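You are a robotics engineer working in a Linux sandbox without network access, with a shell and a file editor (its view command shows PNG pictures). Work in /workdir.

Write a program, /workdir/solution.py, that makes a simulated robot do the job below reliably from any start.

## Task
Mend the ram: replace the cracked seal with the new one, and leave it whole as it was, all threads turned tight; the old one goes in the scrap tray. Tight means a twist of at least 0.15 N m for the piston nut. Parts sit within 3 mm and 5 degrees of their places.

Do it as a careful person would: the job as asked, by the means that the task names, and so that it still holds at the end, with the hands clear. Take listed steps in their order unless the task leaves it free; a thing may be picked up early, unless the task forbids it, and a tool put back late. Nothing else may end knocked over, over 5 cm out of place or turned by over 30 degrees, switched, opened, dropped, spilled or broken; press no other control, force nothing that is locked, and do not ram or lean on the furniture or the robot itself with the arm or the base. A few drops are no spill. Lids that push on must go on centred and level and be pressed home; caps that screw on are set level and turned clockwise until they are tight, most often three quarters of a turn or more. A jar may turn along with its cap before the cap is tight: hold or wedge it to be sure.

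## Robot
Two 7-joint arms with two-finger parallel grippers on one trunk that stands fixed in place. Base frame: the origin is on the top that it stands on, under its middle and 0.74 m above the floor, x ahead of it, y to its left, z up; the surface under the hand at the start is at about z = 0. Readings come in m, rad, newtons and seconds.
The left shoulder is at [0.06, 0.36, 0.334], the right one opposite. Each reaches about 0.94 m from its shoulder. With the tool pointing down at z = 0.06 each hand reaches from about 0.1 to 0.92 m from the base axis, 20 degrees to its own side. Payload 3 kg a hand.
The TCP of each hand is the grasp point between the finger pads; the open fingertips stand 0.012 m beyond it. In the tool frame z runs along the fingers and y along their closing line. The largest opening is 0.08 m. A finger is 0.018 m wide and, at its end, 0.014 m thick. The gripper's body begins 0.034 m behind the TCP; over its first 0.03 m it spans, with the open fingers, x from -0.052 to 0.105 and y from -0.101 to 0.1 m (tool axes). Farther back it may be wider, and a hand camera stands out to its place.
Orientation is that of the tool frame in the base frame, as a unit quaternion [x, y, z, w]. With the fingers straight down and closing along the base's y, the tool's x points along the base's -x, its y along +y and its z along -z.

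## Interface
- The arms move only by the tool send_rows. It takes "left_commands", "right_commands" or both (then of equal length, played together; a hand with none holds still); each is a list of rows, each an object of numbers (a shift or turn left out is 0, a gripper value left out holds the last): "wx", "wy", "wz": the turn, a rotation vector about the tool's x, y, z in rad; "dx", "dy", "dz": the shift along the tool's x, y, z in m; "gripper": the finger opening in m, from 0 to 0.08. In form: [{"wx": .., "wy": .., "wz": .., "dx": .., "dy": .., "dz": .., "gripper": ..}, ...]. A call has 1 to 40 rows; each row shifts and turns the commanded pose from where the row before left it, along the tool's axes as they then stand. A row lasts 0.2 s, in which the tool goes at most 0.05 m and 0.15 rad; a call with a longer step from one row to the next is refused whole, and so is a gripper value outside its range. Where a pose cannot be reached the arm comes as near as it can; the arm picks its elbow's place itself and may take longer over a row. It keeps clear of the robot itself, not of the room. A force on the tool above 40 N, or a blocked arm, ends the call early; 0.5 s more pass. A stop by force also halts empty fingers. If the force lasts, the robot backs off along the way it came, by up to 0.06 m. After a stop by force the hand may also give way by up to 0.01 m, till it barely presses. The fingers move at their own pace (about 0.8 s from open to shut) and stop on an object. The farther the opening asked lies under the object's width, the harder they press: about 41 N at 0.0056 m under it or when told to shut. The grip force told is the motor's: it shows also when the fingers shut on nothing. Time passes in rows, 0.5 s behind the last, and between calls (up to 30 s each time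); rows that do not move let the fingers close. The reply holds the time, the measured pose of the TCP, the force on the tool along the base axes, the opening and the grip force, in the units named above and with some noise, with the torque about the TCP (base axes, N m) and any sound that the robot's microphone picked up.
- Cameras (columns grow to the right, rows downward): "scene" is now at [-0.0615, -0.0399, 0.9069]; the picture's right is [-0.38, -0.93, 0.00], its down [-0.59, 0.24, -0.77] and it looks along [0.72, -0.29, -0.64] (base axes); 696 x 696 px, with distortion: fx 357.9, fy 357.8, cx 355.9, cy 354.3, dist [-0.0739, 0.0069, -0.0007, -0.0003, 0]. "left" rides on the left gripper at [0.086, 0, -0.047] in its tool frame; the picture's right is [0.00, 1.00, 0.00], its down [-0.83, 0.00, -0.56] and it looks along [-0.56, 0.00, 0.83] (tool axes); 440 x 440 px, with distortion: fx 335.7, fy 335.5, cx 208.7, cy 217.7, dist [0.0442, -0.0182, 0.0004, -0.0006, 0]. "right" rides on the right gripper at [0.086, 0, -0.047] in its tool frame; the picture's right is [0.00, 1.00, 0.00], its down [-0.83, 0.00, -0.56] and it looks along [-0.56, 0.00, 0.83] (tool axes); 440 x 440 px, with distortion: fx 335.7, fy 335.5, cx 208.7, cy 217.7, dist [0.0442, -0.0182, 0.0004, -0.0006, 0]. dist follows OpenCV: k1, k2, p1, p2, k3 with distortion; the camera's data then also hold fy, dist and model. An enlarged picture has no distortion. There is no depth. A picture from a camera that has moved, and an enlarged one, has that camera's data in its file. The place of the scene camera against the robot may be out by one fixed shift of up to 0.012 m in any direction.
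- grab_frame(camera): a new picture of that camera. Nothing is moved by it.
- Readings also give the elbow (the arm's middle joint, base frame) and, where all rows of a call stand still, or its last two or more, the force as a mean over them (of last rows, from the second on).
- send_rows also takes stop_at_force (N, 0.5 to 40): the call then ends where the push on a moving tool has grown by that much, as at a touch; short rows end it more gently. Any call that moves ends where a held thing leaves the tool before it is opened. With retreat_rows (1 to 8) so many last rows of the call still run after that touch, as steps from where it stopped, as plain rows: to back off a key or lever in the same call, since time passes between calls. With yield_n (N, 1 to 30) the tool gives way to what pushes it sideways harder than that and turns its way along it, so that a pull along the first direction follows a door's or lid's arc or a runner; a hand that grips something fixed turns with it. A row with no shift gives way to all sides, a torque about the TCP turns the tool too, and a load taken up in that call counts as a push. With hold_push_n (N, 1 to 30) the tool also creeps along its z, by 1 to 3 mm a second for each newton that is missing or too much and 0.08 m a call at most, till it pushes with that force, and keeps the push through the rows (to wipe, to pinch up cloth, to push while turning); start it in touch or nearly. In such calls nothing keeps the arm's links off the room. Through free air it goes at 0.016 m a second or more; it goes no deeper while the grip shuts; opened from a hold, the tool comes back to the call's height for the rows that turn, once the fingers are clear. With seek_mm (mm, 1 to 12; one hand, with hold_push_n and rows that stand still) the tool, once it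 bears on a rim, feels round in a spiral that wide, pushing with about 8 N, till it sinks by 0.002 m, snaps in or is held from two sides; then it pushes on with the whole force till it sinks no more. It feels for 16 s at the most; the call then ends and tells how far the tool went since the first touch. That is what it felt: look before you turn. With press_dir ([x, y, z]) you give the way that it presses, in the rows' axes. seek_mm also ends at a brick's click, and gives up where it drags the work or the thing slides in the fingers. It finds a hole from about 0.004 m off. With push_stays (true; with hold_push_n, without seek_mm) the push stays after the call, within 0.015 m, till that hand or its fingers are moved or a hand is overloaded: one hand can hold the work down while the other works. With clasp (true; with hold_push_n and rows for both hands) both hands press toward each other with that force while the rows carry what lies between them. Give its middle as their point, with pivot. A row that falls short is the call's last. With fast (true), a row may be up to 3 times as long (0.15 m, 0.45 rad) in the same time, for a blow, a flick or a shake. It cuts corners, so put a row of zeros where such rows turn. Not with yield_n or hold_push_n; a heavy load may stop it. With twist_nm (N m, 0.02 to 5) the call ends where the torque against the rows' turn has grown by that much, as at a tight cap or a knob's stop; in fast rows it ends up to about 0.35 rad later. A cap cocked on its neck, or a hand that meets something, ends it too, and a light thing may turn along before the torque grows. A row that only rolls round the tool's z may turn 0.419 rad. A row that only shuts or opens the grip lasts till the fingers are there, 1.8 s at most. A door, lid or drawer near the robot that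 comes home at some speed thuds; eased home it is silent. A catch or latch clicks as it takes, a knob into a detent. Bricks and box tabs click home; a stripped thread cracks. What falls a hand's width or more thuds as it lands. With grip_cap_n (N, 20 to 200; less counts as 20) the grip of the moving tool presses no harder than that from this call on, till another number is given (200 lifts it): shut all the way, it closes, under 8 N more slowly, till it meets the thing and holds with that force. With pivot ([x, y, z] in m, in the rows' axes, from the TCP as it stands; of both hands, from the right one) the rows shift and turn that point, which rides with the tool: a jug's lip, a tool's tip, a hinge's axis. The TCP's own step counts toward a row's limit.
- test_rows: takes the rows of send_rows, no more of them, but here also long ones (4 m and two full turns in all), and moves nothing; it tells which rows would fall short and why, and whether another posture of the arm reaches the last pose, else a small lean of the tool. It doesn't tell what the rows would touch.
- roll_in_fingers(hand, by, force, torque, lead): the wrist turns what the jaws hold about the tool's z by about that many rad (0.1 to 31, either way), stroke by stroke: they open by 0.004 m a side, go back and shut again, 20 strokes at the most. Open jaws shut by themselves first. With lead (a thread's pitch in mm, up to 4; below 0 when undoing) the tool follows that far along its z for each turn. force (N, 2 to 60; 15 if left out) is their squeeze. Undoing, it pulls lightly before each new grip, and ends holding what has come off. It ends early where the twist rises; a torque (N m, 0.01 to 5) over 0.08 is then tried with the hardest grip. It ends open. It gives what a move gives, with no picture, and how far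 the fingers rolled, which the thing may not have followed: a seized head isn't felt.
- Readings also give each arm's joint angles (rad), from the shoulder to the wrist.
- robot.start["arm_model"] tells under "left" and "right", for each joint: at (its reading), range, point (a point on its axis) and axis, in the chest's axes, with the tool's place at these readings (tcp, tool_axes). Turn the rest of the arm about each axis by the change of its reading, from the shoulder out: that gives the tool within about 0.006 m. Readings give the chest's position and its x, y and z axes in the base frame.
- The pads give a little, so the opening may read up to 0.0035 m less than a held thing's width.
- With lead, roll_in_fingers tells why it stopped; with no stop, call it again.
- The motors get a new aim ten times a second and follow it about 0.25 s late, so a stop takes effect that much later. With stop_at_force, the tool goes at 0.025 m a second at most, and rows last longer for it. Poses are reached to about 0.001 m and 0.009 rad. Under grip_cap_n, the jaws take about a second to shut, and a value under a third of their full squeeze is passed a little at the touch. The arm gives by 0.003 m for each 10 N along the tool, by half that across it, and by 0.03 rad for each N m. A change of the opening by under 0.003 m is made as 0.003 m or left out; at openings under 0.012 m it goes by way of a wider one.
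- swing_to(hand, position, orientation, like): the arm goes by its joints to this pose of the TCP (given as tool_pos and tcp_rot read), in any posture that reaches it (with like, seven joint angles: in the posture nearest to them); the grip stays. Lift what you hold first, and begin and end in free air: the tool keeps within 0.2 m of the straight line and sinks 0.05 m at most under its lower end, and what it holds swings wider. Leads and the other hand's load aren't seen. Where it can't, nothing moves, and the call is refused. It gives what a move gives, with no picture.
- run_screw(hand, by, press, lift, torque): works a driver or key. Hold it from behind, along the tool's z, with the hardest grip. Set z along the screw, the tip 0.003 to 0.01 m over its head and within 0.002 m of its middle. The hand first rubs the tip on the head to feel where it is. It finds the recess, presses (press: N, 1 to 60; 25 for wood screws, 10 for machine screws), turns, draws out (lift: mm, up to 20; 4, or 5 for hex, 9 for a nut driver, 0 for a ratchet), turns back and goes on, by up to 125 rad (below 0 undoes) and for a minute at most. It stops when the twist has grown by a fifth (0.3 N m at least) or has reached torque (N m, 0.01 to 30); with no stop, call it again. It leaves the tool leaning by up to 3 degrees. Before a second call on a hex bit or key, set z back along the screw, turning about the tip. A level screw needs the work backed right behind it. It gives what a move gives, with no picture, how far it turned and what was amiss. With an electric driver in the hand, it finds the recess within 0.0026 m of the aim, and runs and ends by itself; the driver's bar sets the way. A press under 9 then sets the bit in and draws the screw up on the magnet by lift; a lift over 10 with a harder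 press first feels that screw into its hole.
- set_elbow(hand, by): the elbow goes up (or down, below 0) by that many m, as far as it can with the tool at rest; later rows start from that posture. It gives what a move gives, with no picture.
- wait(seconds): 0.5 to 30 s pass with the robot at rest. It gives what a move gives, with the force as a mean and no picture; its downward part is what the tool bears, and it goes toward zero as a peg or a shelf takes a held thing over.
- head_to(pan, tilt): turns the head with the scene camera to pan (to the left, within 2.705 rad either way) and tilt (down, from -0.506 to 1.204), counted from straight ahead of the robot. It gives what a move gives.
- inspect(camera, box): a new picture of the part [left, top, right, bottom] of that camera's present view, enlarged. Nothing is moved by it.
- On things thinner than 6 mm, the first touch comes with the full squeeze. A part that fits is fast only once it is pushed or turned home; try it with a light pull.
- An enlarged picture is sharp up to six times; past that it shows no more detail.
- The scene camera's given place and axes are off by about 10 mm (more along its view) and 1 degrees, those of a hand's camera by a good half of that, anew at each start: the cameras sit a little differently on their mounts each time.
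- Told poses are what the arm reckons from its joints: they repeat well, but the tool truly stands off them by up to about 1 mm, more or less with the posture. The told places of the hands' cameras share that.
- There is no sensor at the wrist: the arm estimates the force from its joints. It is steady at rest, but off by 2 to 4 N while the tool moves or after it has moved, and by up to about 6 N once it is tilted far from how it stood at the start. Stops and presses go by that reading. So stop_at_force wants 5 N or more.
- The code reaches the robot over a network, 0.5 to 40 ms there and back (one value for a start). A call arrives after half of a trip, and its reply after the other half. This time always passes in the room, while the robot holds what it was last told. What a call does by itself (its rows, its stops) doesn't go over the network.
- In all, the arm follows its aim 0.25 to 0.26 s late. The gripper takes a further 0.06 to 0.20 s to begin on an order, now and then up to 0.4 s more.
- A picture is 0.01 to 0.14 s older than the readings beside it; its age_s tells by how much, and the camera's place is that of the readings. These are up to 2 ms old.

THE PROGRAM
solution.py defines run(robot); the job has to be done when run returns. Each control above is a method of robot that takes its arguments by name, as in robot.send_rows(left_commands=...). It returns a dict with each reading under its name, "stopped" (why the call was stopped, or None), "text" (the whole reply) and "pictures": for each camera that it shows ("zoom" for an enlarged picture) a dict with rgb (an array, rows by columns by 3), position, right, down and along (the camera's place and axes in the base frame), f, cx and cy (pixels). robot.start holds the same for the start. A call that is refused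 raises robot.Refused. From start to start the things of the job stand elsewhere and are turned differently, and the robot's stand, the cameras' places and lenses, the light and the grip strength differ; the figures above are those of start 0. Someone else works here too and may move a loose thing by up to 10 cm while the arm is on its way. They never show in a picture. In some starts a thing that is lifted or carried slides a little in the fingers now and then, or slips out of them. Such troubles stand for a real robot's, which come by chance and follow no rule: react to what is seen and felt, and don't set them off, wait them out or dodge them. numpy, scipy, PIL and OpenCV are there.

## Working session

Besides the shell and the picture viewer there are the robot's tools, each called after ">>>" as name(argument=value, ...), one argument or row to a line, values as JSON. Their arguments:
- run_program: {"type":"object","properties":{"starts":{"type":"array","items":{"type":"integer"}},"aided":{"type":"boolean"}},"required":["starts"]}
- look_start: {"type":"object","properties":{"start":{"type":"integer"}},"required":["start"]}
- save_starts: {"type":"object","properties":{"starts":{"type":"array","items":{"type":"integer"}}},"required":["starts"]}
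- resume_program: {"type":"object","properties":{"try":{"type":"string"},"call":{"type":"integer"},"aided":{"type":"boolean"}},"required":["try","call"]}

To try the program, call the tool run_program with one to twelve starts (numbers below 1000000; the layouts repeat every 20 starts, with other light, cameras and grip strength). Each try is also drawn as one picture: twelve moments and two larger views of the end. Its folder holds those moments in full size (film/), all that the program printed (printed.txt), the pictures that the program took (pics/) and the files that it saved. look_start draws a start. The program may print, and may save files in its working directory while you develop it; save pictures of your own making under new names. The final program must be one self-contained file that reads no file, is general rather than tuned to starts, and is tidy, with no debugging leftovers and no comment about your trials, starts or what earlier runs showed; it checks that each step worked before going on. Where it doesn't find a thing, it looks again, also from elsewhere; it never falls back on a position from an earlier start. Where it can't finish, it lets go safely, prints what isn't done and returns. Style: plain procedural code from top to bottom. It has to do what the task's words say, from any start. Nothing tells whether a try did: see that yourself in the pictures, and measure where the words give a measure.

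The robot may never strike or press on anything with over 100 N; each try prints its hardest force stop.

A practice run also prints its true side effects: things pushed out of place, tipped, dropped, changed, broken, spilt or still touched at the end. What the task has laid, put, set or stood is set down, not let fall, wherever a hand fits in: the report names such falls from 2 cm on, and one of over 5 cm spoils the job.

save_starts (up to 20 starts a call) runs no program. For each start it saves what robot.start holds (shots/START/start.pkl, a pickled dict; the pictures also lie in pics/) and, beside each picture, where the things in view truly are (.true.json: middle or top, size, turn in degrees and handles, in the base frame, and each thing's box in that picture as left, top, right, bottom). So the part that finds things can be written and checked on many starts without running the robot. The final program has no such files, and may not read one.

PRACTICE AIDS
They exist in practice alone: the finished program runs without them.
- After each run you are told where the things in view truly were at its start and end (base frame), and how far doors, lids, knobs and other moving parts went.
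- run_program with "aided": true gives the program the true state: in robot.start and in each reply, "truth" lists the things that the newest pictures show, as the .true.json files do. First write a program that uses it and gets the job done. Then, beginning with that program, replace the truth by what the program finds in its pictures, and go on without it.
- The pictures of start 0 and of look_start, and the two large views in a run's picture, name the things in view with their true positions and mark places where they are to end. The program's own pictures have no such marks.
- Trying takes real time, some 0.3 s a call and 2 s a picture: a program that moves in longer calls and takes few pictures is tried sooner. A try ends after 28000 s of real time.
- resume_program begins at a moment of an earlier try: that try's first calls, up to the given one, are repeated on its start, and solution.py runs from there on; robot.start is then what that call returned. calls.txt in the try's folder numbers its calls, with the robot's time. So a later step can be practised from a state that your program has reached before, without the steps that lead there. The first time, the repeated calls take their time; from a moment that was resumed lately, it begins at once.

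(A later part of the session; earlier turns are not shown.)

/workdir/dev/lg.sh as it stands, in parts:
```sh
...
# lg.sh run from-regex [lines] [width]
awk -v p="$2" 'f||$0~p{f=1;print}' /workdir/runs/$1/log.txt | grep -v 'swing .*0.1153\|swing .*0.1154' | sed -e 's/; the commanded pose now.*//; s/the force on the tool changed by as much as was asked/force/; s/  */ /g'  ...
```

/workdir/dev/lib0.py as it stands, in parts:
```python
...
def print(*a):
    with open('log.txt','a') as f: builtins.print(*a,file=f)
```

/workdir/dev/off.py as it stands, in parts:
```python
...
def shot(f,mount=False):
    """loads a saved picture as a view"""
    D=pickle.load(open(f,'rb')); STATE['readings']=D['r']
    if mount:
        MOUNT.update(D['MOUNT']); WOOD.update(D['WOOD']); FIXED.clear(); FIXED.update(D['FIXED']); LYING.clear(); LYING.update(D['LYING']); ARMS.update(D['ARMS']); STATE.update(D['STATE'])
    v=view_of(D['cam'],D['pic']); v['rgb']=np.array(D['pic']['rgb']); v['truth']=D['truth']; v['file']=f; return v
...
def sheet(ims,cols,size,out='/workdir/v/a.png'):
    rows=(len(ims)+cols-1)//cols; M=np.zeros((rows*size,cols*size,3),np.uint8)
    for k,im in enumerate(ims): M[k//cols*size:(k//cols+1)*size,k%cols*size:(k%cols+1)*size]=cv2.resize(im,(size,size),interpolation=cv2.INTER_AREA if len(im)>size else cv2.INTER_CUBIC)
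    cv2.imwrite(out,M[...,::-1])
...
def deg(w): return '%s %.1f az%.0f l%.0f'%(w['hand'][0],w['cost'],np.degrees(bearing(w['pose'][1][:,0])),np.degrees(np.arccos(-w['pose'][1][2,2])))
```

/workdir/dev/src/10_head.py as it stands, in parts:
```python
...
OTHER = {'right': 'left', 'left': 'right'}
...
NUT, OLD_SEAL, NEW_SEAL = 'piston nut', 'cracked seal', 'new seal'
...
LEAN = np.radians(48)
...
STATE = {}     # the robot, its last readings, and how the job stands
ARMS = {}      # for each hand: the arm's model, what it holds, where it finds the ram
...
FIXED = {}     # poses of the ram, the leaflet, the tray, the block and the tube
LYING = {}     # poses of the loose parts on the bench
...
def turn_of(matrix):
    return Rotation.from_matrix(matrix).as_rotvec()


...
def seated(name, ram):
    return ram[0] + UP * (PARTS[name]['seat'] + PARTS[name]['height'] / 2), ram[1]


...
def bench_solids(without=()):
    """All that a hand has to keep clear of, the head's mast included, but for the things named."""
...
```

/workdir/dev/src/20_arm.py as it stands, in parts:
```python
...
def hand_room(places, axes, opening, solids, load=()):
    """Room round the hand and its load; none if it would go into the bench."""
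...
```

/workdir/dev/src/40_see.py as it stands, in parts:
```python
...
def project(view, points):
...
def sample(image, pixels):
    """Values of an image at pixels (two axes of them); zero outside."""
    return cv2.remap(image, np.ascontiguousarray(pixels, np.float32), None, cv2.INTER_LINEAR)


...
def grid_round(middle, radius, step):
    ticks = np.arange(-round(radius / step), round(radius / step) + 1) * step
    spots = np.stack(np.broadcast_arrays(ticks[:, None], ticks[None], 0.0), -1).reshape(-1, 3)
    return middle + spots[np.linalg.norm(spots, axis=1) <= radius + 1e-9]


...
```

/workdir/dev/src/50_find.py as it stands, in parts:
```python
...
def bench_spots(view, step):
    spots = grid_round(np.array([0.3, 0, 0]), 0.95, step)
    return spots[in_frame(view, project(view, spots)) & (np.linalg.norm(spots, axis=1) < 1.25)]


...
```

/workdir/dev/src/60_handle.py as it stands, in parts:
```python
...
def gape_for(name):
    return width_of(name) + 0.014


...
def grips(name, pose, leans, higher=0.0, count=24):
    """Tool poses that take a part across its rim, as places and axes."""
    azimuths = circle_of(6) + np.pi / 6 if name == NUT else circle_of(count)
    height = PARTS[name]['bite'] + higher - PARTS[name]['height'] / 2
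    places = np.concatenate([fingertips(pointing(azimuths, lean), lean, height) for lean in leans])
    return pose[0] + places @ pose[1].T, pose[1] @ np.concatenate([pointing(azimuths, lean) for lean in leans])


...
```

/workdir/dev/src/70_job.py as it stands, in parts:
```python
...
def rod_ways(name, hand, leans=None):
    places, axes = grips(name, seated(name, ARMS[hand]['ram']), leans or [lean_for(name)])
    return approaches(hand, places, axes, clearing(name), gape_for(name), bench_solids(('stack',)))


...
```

```bash
cd /workdir && sed -n '60,76p;140,200p' runs/022_start11/log.txt | sed -e 's/; the commanded pose .*//; s/the force on the tool changed by as much as was asked/force/; s/  */ /g' | cut -c1-220
```

```text
[ 374.6] find_flat (#31) thick washer [ 0.0904 -0.2093 0.0025] -> (0.9312 ([ 0.0913 -0.21 0.0025] tilt0)) TRUE [0.09, -0.21, 0.003] y30.0 t0 
[ 374.6] set_down <left c2.5 az-120 l48 [ 0.0912 -0.2078 0.0157]> -> True 7s
[ 374.6] park -> True p[ 0.091 -0.2083 0.066 ] op0.0406 F[-0.3, 1.0, -1.3] 16s
[ 374.6] strip -> None TRUE [0.09, -0.21, 0.003] y30.0 t0 29s
[ 374.6] strip cushion sleeve @141
[ 378.8] swing left ([ 0.2788 -0.1466 0.35 ] tilt48) -> True p[ 0.2787 -0.1468 0.3496] op0.0406 F[-0.4, -0.2, -0.9] 
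[ 380.8] first_reached (<left c0.2 az-135 l48 [ 0.2788 -0.1466 0.1442]> <left c0.2 az-150 l48 [ 0.2792 -0.1472 0.1442]> ..18) 0.0400 -> <left c0.2 az-135 l48 [ 0.2788 -0.1466 0.1442]> 4s
[ 389.4] close_on left cushion sleeve ([ 0.2768 -0.1486 0.1355] tilt0) -> True TRUE [0.276, -0.149, 0.136] y-45.0 t0 p[ 0.2782 -0.1467 0.1447] op0.0252 F[0.4, 0.5, -0.3] 9s
[ 391.2] #156 send_rows: stopped in row 4 (left hand): force
[ 393.4] recover cushion sleeve [ 0.2787 -0.1463 0.1998] @158
[ 397.9] first_reached (<left c0.0 az-135 l48 [ 0.2788 -0.1466 0.1442]> <left c0.0 az-150 l48 [ 0.2792 -0.1472 0.1442]> ..18) 0.0400 -> <left c0.0 az-135 l48 [ 0.2788 -0.1466 0.1442]> 
[ 405.1] #168 send_rows: stopped in row 23 (left hand): force
[ 406.6] #169 send_rows: stopped in row 5 (left hand): force
[ 406.6] bear_down left 0.0396 10 -> 0.0046 p[ 0.2795 -0.1474 0.1648] op0.0157 F[-0.4, 1.1, 0.9] 4s
[ 408.1] press_on left cushion sleeve 10 -> 0.0046 TRUE [0.276, -0.148, 0.136] y-43.0 t0 p[ 0.2793 -0.1466 0.2155] op0.0157 F[0.3, 1.1, -1.1] 5s
[ 408.1] recover -> None TRUE [0.276, -0.148, 0.136] y-43.0 t0 10s
[ 410.6] first_reached (<left c0.0 az-135 l48 [ 0.2788 -0.1466 0.1442]> <left c0.0 az-150 l48 [ 0.2792 -0.1472 0.1442]> ..18) 0.0400 -> <left c0.0 az-135 l48 [ 0.2788 -0.1466 0.1442]> 
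[ 559.1] swing left ([-0.0947 -0.082 0.5284] tilt2) -> False TRUE [0.064, -0.115, 0.516] y-156.0 t50 p[ 0.0646 -0.108 0.5285] op0.0487 F[-0.5, 0.5, -0.6] 
[ 559.1] swing left ([-0.1306 0.1413 0.3 ] tilt48) -> False TRUE [0.064, -0.115, 0.516] y-156.0 t50 p[ 0.0646 -0.108 0.5285] op0.0487 F[-0.5, 0.5, -0.6] 
[ 559.1] swing left ([-0.0962 -0.0814 0.5284] tilt2) -> False TRUE [0.064, -0.115, 0.516] y-156.0 t50 p[ 0.0646 -0.108 0.5285] op0.0487 F[-0.5, 0.5, -0.6] 
[ 559.1] swing left ([-0.1306 0.1413 0.35 ] tilt48) -> False TRUE [0.064, -0.115, 0.516] y-156.0 t50 p[ 0.0646 -0.108 0.5285] op0.0487 F[-0.5, 0.5, -0.6] 
[ 559.1] swing left ([-0.094 -0.0822 0.5284] tilt2) -> False TRUE [0.064, -0.115, 0.516] y-156.0 t50 p[ 0.0646 -0.108 0.5285] op0.0487 F[-0.5, 0.5, -0.6] 
[ 559.1] TRAVEL FAILED left [-0.0326 0.1215 0.0658] [ 2.0889 0.1064 0.2276 2.9096 -1.2496 0.8884 -0.1559] at [ 0.0646 -0.108 0.5285] [ 1.497 -0.3 0.052 1.899 0.016 1.501 -0.007]
[ 561.8] #277 swing_to: heard: thud | stopped (left hand): the held thing left the tool
[ 561.8] swing left ([0.3316 0.2293 0.35 ] tilt48) -> False TRUE [0.226, -0.089, 0.015] y-72.0 t25 p[0.2727 0.0394 0.4288] op0.0 F[0.5, 0.6, -0.6] 
[ 564.0] swing left ([0.4893 0.173 0.5284] tilt2) -> True TRUE [0.22, -0.083, 0.011] y-67.0 t20 p[0.4891 0.1723 0.5284] op0.0 F[-0.1, -0.1, -0.6] 
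[ 566.7] swing left ([0.3316 0.2293 0.35 ] tilt48) -> True TRUE [0.22, -0.083, 0.011] y-67.0 t20 p[0.3315 0.2293 0.3495] op0.0 F[0.2, 1.3, -0.7] 
[ 569.4] first_reached (<left c5.3 az-30 l48 [-0.0626 0.1215 0.0158]> <left c5.8 az-0 l48 [-0.033 0.15 0.0158]> ..12) -> None 13s
[ 569.4] park -> False p[0.2424 0.2729 0.0656] op0.0 F[-0.2, 0.9, -1.1] 14s
[ 569.4] recover backing ring [0.2424 0.2729 0.0656] @282
[ 571.4] search backing ring [0.2424 0.2729 0.0656] @284
[ 576.8] swing left ([0.1152 0.8476 0.4066] tilt6) -> True p[0.115 0.8479 0.4069] op0.08 F[-0.3, -0.4, 0.3] 
[ 577.8] find_lying (#44) backing ring [0.2424 0.2729 0. ] -> (0.6686 ([0.0451 0.2636 0.0234] tilt64)) TRUE [0.22, -0.083, 0.011] y-67.0 t20 6s
[ 577.8] find_lying (#45) backing ring [0.2424 0.5329 0. ] -> (0.7946 ([0.234 0.6359 0.023 ] tilt69)) TRUE [0.22, -0.083, 0.011] y-67.0 t20 14s
[ 577.8] find_lying (#46) backing ring [0.5024 0.2729 0. ] -> (0.1816 ([0.4405 0.2474 0.024 ] tilt61)) TRUE [0.22, -0.083, 0.011] y-67.0 t20 12s
[ 577.8] find_lying (#47) backing ring [0.2424 0.0129 0. ] -> (0.9429 ([ 0.2209 -0.0827 0.0119] tilt21)) TRUE [0.22, -0.083, 0.011] y-67.0 t20 8s
[ 630.5] find_lying (#48 #49) backing ring [ 0.2209 -0.0827 0.0119] -> (0.9315 ([ 0.2209 -0.0829 0.0121] tilt20)) TRUE [0.22, -0.083, 0.011] y-67.0 t20 
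[ 630.5] look_closely backing ring [ 0.2209 -0.0827 0.0119] -> True TRUE [0.22, -0.083, 0.011] y-67.0 t20 17s
[ 630.5] search -> None TRUE [0.22, -0.083, 0.011] y-67.0 t20 83s
[ 630.5] recover -> None TRUE [0.22, -0.083, 0.011] y-67.0 t20 84s
[ 630.5] shift backing ring @301
[ 630.5] pick backing ring (<left c2.8 az136 l4 [ 0.218 -0.08 0.0258]> <left c2.8 az122 l7 [ 0.2179 -0.0801 0.0258]> ..13) @301
[ 640.9] first_reached (<left c2.8 az136 l4 [ 0.218 -0.08 0.0258]> <left c2.8 az122 l7 [ 0.2179 -0.0801 0.0258]> ..13) 0.0650 -> <left c2.8 az136 l4 [ 0.218 -0.08 0.0258]> 6s
[ 648.9] close_on left backing ring ([ 0.221 -0.0831 0.0119] tilt20) -> True TRUE [0.22, -0.083, 0.011] y-56.0 t20 p[ 0.2177 -0.0803 0.0255] op0.0484 F[-1.6, 0.4, -0.2] 5s
[ 650.4] pick -> left TRUE [0.22, -0.082, 0.062] y-56.0 t20 14s
[ 650.4] park left None @314
[ 655.5] first_reached (<left c3.0 az-165 l24 [ 0.2705 -0.3898 0.0172]> <left c3.4 az-45 l24 [ 0.2695 -0.3897 0.0172]> ..13) -> <left c3.0 az-165 l24 [ 0.2705 -0.3898 0.0172]> 5s
[ 660.0] bear_down left 0.0137 5 -> 0.0001 TRUE [0.269, -0.39, 0.003] y3.0 t0 p[ 0.2715 -0.3896 0.0173] op0.0484 F[0.5, -0.1, 2.9] 
[ 662.3] find_flat (#51) backing ring [ 0.271 -0.3898 0.003 ] -> (0.8827 ([ 0.2703 -0.3906 0.003 ] tilt0)) TRUE [0.269, -0.39, 0.003] y3.0 t0 
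[ 662.3] set_down <left c3.0 az-165 l24 [ 0.2705 -0.3898 0.0172]> -> True 6s
[ 662.3] park -> True p[ 0.2707 -0.39 0.067 ] op0.0594 F[-0.7, 1.1, -0.1] 12s
[ 662.3] shift -> None TRUE [0.269, -0.39, 0.003] y3.0 t0 27s
[ 662.3] strip -> None TRUE [0.269, -0.39, 0.003] y3.0 t0 148s
[ 662.3] strip cracked seal @322
[ 662.3] pull_off cracked seal @322
[ 670.8] swing left ([0.1152 0.8476 0.4066] tilt6) -> True p[0.1157 0.8474 0.4069] op0.0644 F[-0.4, -0.5, -0.9] 
[ 677.7] first_reached (<right c1.4 az165 l70 [ 0.2843 -0.1504 0.0626]>) 0.0700 -> <right c1.4 az165 l70 [ 0.2843 -0.1504 0.0626]> 8s
[ 681.0] #331 swing_to: stopped (left hand): the force on the tool passed its limit at 54 N (the readings are from after the stop)
[ 681.0] swing left ([ 0.2715 -0.1472 0.3 ] tilt58) -> False p[0.4036 0.2105 0.2658] op0.0644 F[-1.3, 1.0, 2.0] 
[ 681.0] swing left ([ 0.2851 -0.0506 0.5284] tilt2) -> False p[0.4036 0.2105 0.2658] op0.0644 F[-1.3, 1.0, 2.0] 
[ 681.0] swing left ([ 0.2715 -0.1472 0.3 ] tilt58) -> False p[0.4036 0.2105 0.2658] op0.0644 F[-1.3, 1.0, 2.0] 
[ 681.0] swing left ([ 0.2851 -0.0506 0.5284] tilt2) -> False p[0.4036 0.2105 0.2658] op0.0644 F[-1.3, 1.0, 2.0] 
[ 681.0] TRAVEL FAILED left [ 0.2715 -0.1472 0.1975] [ 1.361 0.1758 -0.006 2.3586 -1.5946 0.852 -0.7375] at [0.4036 0.2105 0.2658] [ 0.78 0.019 0.03 2.372 -0.75 1.651 -0.791]
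[ 687.1] swing left ([0.1152 0.8476 0.4066] tilt6) -> True p[0.1161 0.847 0.4064] op0.0644 F[-0.2, -0.4, 0.6] 
[ 689.2] first_reached (<right c1.3 az135 l70 [ 0.2821 -0.1541 0.0626]>) 0.0700 -> <right c1.3 az135 l70 [ 0.2821 -0.1541 0.0626]> 4s
[ 693.9] swing left ([ 0.2729 -0.1448 0.35 ] tilt58) -> True p[ 0.2734 -0.1449 0.3496] op0.0644 F[-2.4, 0.8, -1.1] 
[ 716.2] close_on left cracked seal ([ 0.2766 -0.1489 0.087 ] tilt0) -> True TRUE [0.276, -0.148, 0.087] y-45.0 t0 p[ 0.2726 -0.1448 0.0986] op0.0502 F[-3.9, 1.0, -0.7] 45s
[ 728.8] swing right ([ 0.1152 -0.8478 0.4066] tilt6) -> True p[ 0.1162 -0.8478 0.4063] op0.0699 F[0.7, -1.4, -1.0] 
[ 728.8] pull_off -> left TRUE [0.275, -0.148, 0.186] y-44.0 t38 107s
[ 728.8] tray_grip -> (right 0.2793) 
[ 728.8] park left (right 0.2793) @363
[ 743.4] first_reached (<left c5.9 az-150 l50 [0.2735 0.3321 0.0206]> <left c6.0 az-120 l50 [0.272 0.3335 0.0206]> ..35) -> <left c5.9 az-150 l50 [0.2735 0.3321 0.0206]> 14s
[ 746.8] #369 send_rows: stopped in row 4 (left hand): force
[ 748.4] #370 send_rows: stopped in row 5 (left hand): force
[ 750.3] bear_down left 0.0145 5 -> -0.0004 TRUE [0.271, 0.33, 0.008] y-142.0 t8 p[0.2753 0.3325 0.0202] op0.0496 F[0.5, 2.2, 4.9] 5s
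[ 752.9] find_flat (#53) cracked seal [0.2717 0.3305 0.005 ] -> (0.8864 ([0.2725 0.3294 0.005 ] tilt0)) TRUE [0.272, 0.329, 0.005] y-142.0 t0 
[ 752.9] set_down <left c5.9 az-150 l50 [0.2735 0.3321 0.0206]> -> True 10s
[ 752.9] park -> True p[0.2716 0.3319 0.0695] op0.0597 F[-0.3, 0.1, -0.4] 27s
```

```bash
cd /workdir && ls runs/022_start0/s025* runs/022_start0/s04[67]*; cat > dev/t20.py <<'E'
exec(open('/workdir/dev/off.py').read())
v=shot(glob.glob('/workdir/runs/022_start0/s025*')[0],True)
ims=[v['rgb']]
for n in (46,47,44): ims.append(shot(glob.glob(f'/workdir/runs/022_start0/s0{n}*')[0],True)['rgb'])
sheet(ims,2,600)
v=shot(glob.glob('/workdir/runs/022_start6/s058*')[0],True)
print(STATE['on rod'],STATE['hand'],{k:x[0] for k,x in FIXED.items()},{k:x[0] for k,x in LYING.items()})
for h in OTHER:
  for name in ('guide ring',NEW_SEAL):
    print(h,name,[deg(w) for w in rod_ways(name,h)][:6])
    places, axes = grips(name, seated(name, ARMS[h]['ram']), [LEAN])
    print(hand_room(places,axes,gape_for(name),bench_solids(('stack',))))
E
python dev/t20.py
```

```text
runs/022_start0/s025_overview.pkl
runs/022_start0/s046_views_of.pkl
runs/022_start0/s047_views_of.pkl
['guide ring', 'backing ring', 'cracked seal'] {'piston nut': 'right', 'new seal': 'right', 'thick washer': 'right', 'cushion sleeve': 'right', 'buffer ring': 'right', 'piston plate': 'right', 'guide ring': 'right', 'backing ring': 'right'} {'ram': array([ 0.551, -0.059, -0.   ]), 'leaflet': array([0.53 , 0.139, 0.   ]), 'tray': array([ 0.794, -0.206,  0.   ]), 'block': array([ 0.392, -0.219,  0.   ]), 'tube': array([ 0.628, -0.072,  0.   ])} {'new seal': array([ 0.611, -0.008,  0.015]), 'piston nut': array([ 0.572, -0.209,  0.007]), 'thick washer': array([ 0.391, -0.03 ,  0.003]), 'cushion sleeve': array([0.451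, 0.061, 0.01 ]), 'buffer ring': array([0.36 , 0.06 , 0.004])}
right guide ring []
[-0.005 -0.005 -0.005 -0.005 -0.005 -0.005 -0.005 -0.005 -0.005 -0.005 -0.005 -0.005 -0.005 -0.005 -0.005 -0.005 -0.005 -0.005 -0.005 -0.005 -0.005 -0.005 -0.005 -0.005]
right new seal []
[-0.021 -0.021 -0.021 -0.016 -0.021 -0.021 -0.021 -0.021 -0.021 -0.021 -0.021 -0.021 -0.021 -0.021 -0.021 -0.016 -0.021 -0.021 -0.021 -0.021 -0.021 -0.021 -0.021 -0.021]
left guide ring []
[-0.005 -0.005 -0.005 -0.005 -0.005 -0.005 -0.005 -0.005 -0.005 -0.005 -0.005 -0.005 -0.005 -0.005 -0.005 -0.005 -0.005 -0.005 -0.005 -0.005 -0.005 -0.005 -0.005 -0.005]
left new seal []
[-0.021 -0.021 -0.021 -0.017 -0.021 -0.021 -0.021 -0.021 -0.021 -0.021 -0.021 -0.021 -0.021 -0.021 -0.021 -0.016 -0.021 -0.021 -0.021 -0.021 -0.021 -0.021 -0.021 -0.021]
```

View /workdir/v/a.png

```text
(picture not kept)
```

```bash
cd /workdir && ls runs/022_start0/*overview* runs/022_start11/*overview* runs/022_start1/*overview* | tr '\n' ' '; cat > dev/t21.py <<'E'
exec(open('/workdir/dev/off.py').read())
ims=[]
for run,a,b in (('022_start0',-3,25),('022_start11',-3,43),('022_start1',-3,63),('022_start12',-3,None)):
    fs=sorted(glob.glob(f'/workdir/runs/{run}/*overview*')); early=[f for f in fs if int(f.split('/')[-1][1:4])<24]
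    ref=shot(early[-1],True); v=shot([f for f in fs if f not in early][0],True)
    d=v['colours']-ref['colours']; med=np.median(d,(0,1)); d=np.linalg.norm(d-med,axis=2); d=cv2.GaussianBlur(d,(0,0),1.5)
    print(run,med,np.percentile(d,(50,90,99)),v['place']-ref['place'],turn_of(v['axes'].T@ref['axes']))
    sp=bench_spots(v,0.01)
    for n,p in LYING.items(): print('  ',n,sample(d,project(v,p[0]+grid_round(np.zeros(3),0.03,0.004))[None]).max())
    ims.append(np.dstack([np.clip(d*800,0,255).astype(np.uint8)]*3))
sheet(ims,2,600)
v=shot(glob.glob('/workdir/runs/022_start0/s026*')[0],True)
p=np.array([0.66,0.06,0.014]); c=project(v,p).astype(int); print(c)
cv2.imwrite('/workdir/v/b.png',cv2.resize(v['rgb'][c[1]-100:c[1]+100,c[0]-100:c[0]+100,::-1],None,fx=3,fy=3,interpolation=cv2.INTER_CUBIC))
E
python dev/t21.py
```

```text
runs/022_start0/s001_overview.pkl runs/022_start0/s004_overview.pkl runs/022_start0/s015_overview.pkl runs/022_start0/s017_overview.pkl runs/022_start0/s020_overview.pkl runs/022_start0/s025_overview.pkl runs/022_start0/s068_overview.pkl runs/022_start0/s073_overview.pkl runs/022_start0/s082_overview.pkl runs/022_start1/s001_overview.pkl runs/022_start1/s004_overview.pkl runs/022_start1/s021_overview.pkl runs/022_start1/s023_overview.pkl runs/022_start1/s032_overview.pkl runs/022_start1/s063_overview.pkl runs/022_start11/s001_overview.pkl runs/022_start11/s004_overview.pkl runs/022_start11/s015_overview.pkl runs/022_start11/s017_overview.pkl runs/022_start11/s020_overview.pkl runs/022_start11/s043_overview.pkl runs/022_start11/s058_overview.pkl 022_start0 [-0. -0. -0.] [0.011 0.024 0.053] [0. 0. 0.] [0. 0. 0.]
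   new seal 0.020412311
022_start11 [-0. -0. -0.] [0.016 0.03  0.178] [0. 0. 0.] [0. 0. 0.]
   new seal 0.077480875
   piston nut 0.7724937
   thick washer 0.9898658
   cushion sleeve 1.9827173
   buffer ring 1.2061285
   piston plate 1.3635821
   guide ring 1.7017457
022_start1 [0. 0. 0.] [0.009 0.016 0.05 ] [0. 0. 0.] [ 0.  0. -0.]
022_start12 [-0. -0. -0.] [0.016 0.038 0.103] [0. 0. 0.] [0. 0. 0.]
   new seal 0.04795005
   piston nut 0.5632117
   thick washer 0.9450729
   cushion sleeve 1.6126045
   buffer ring 0.8739812
   piston plate 0.80205446
   guide ring 1.1284014
[352 342]
```

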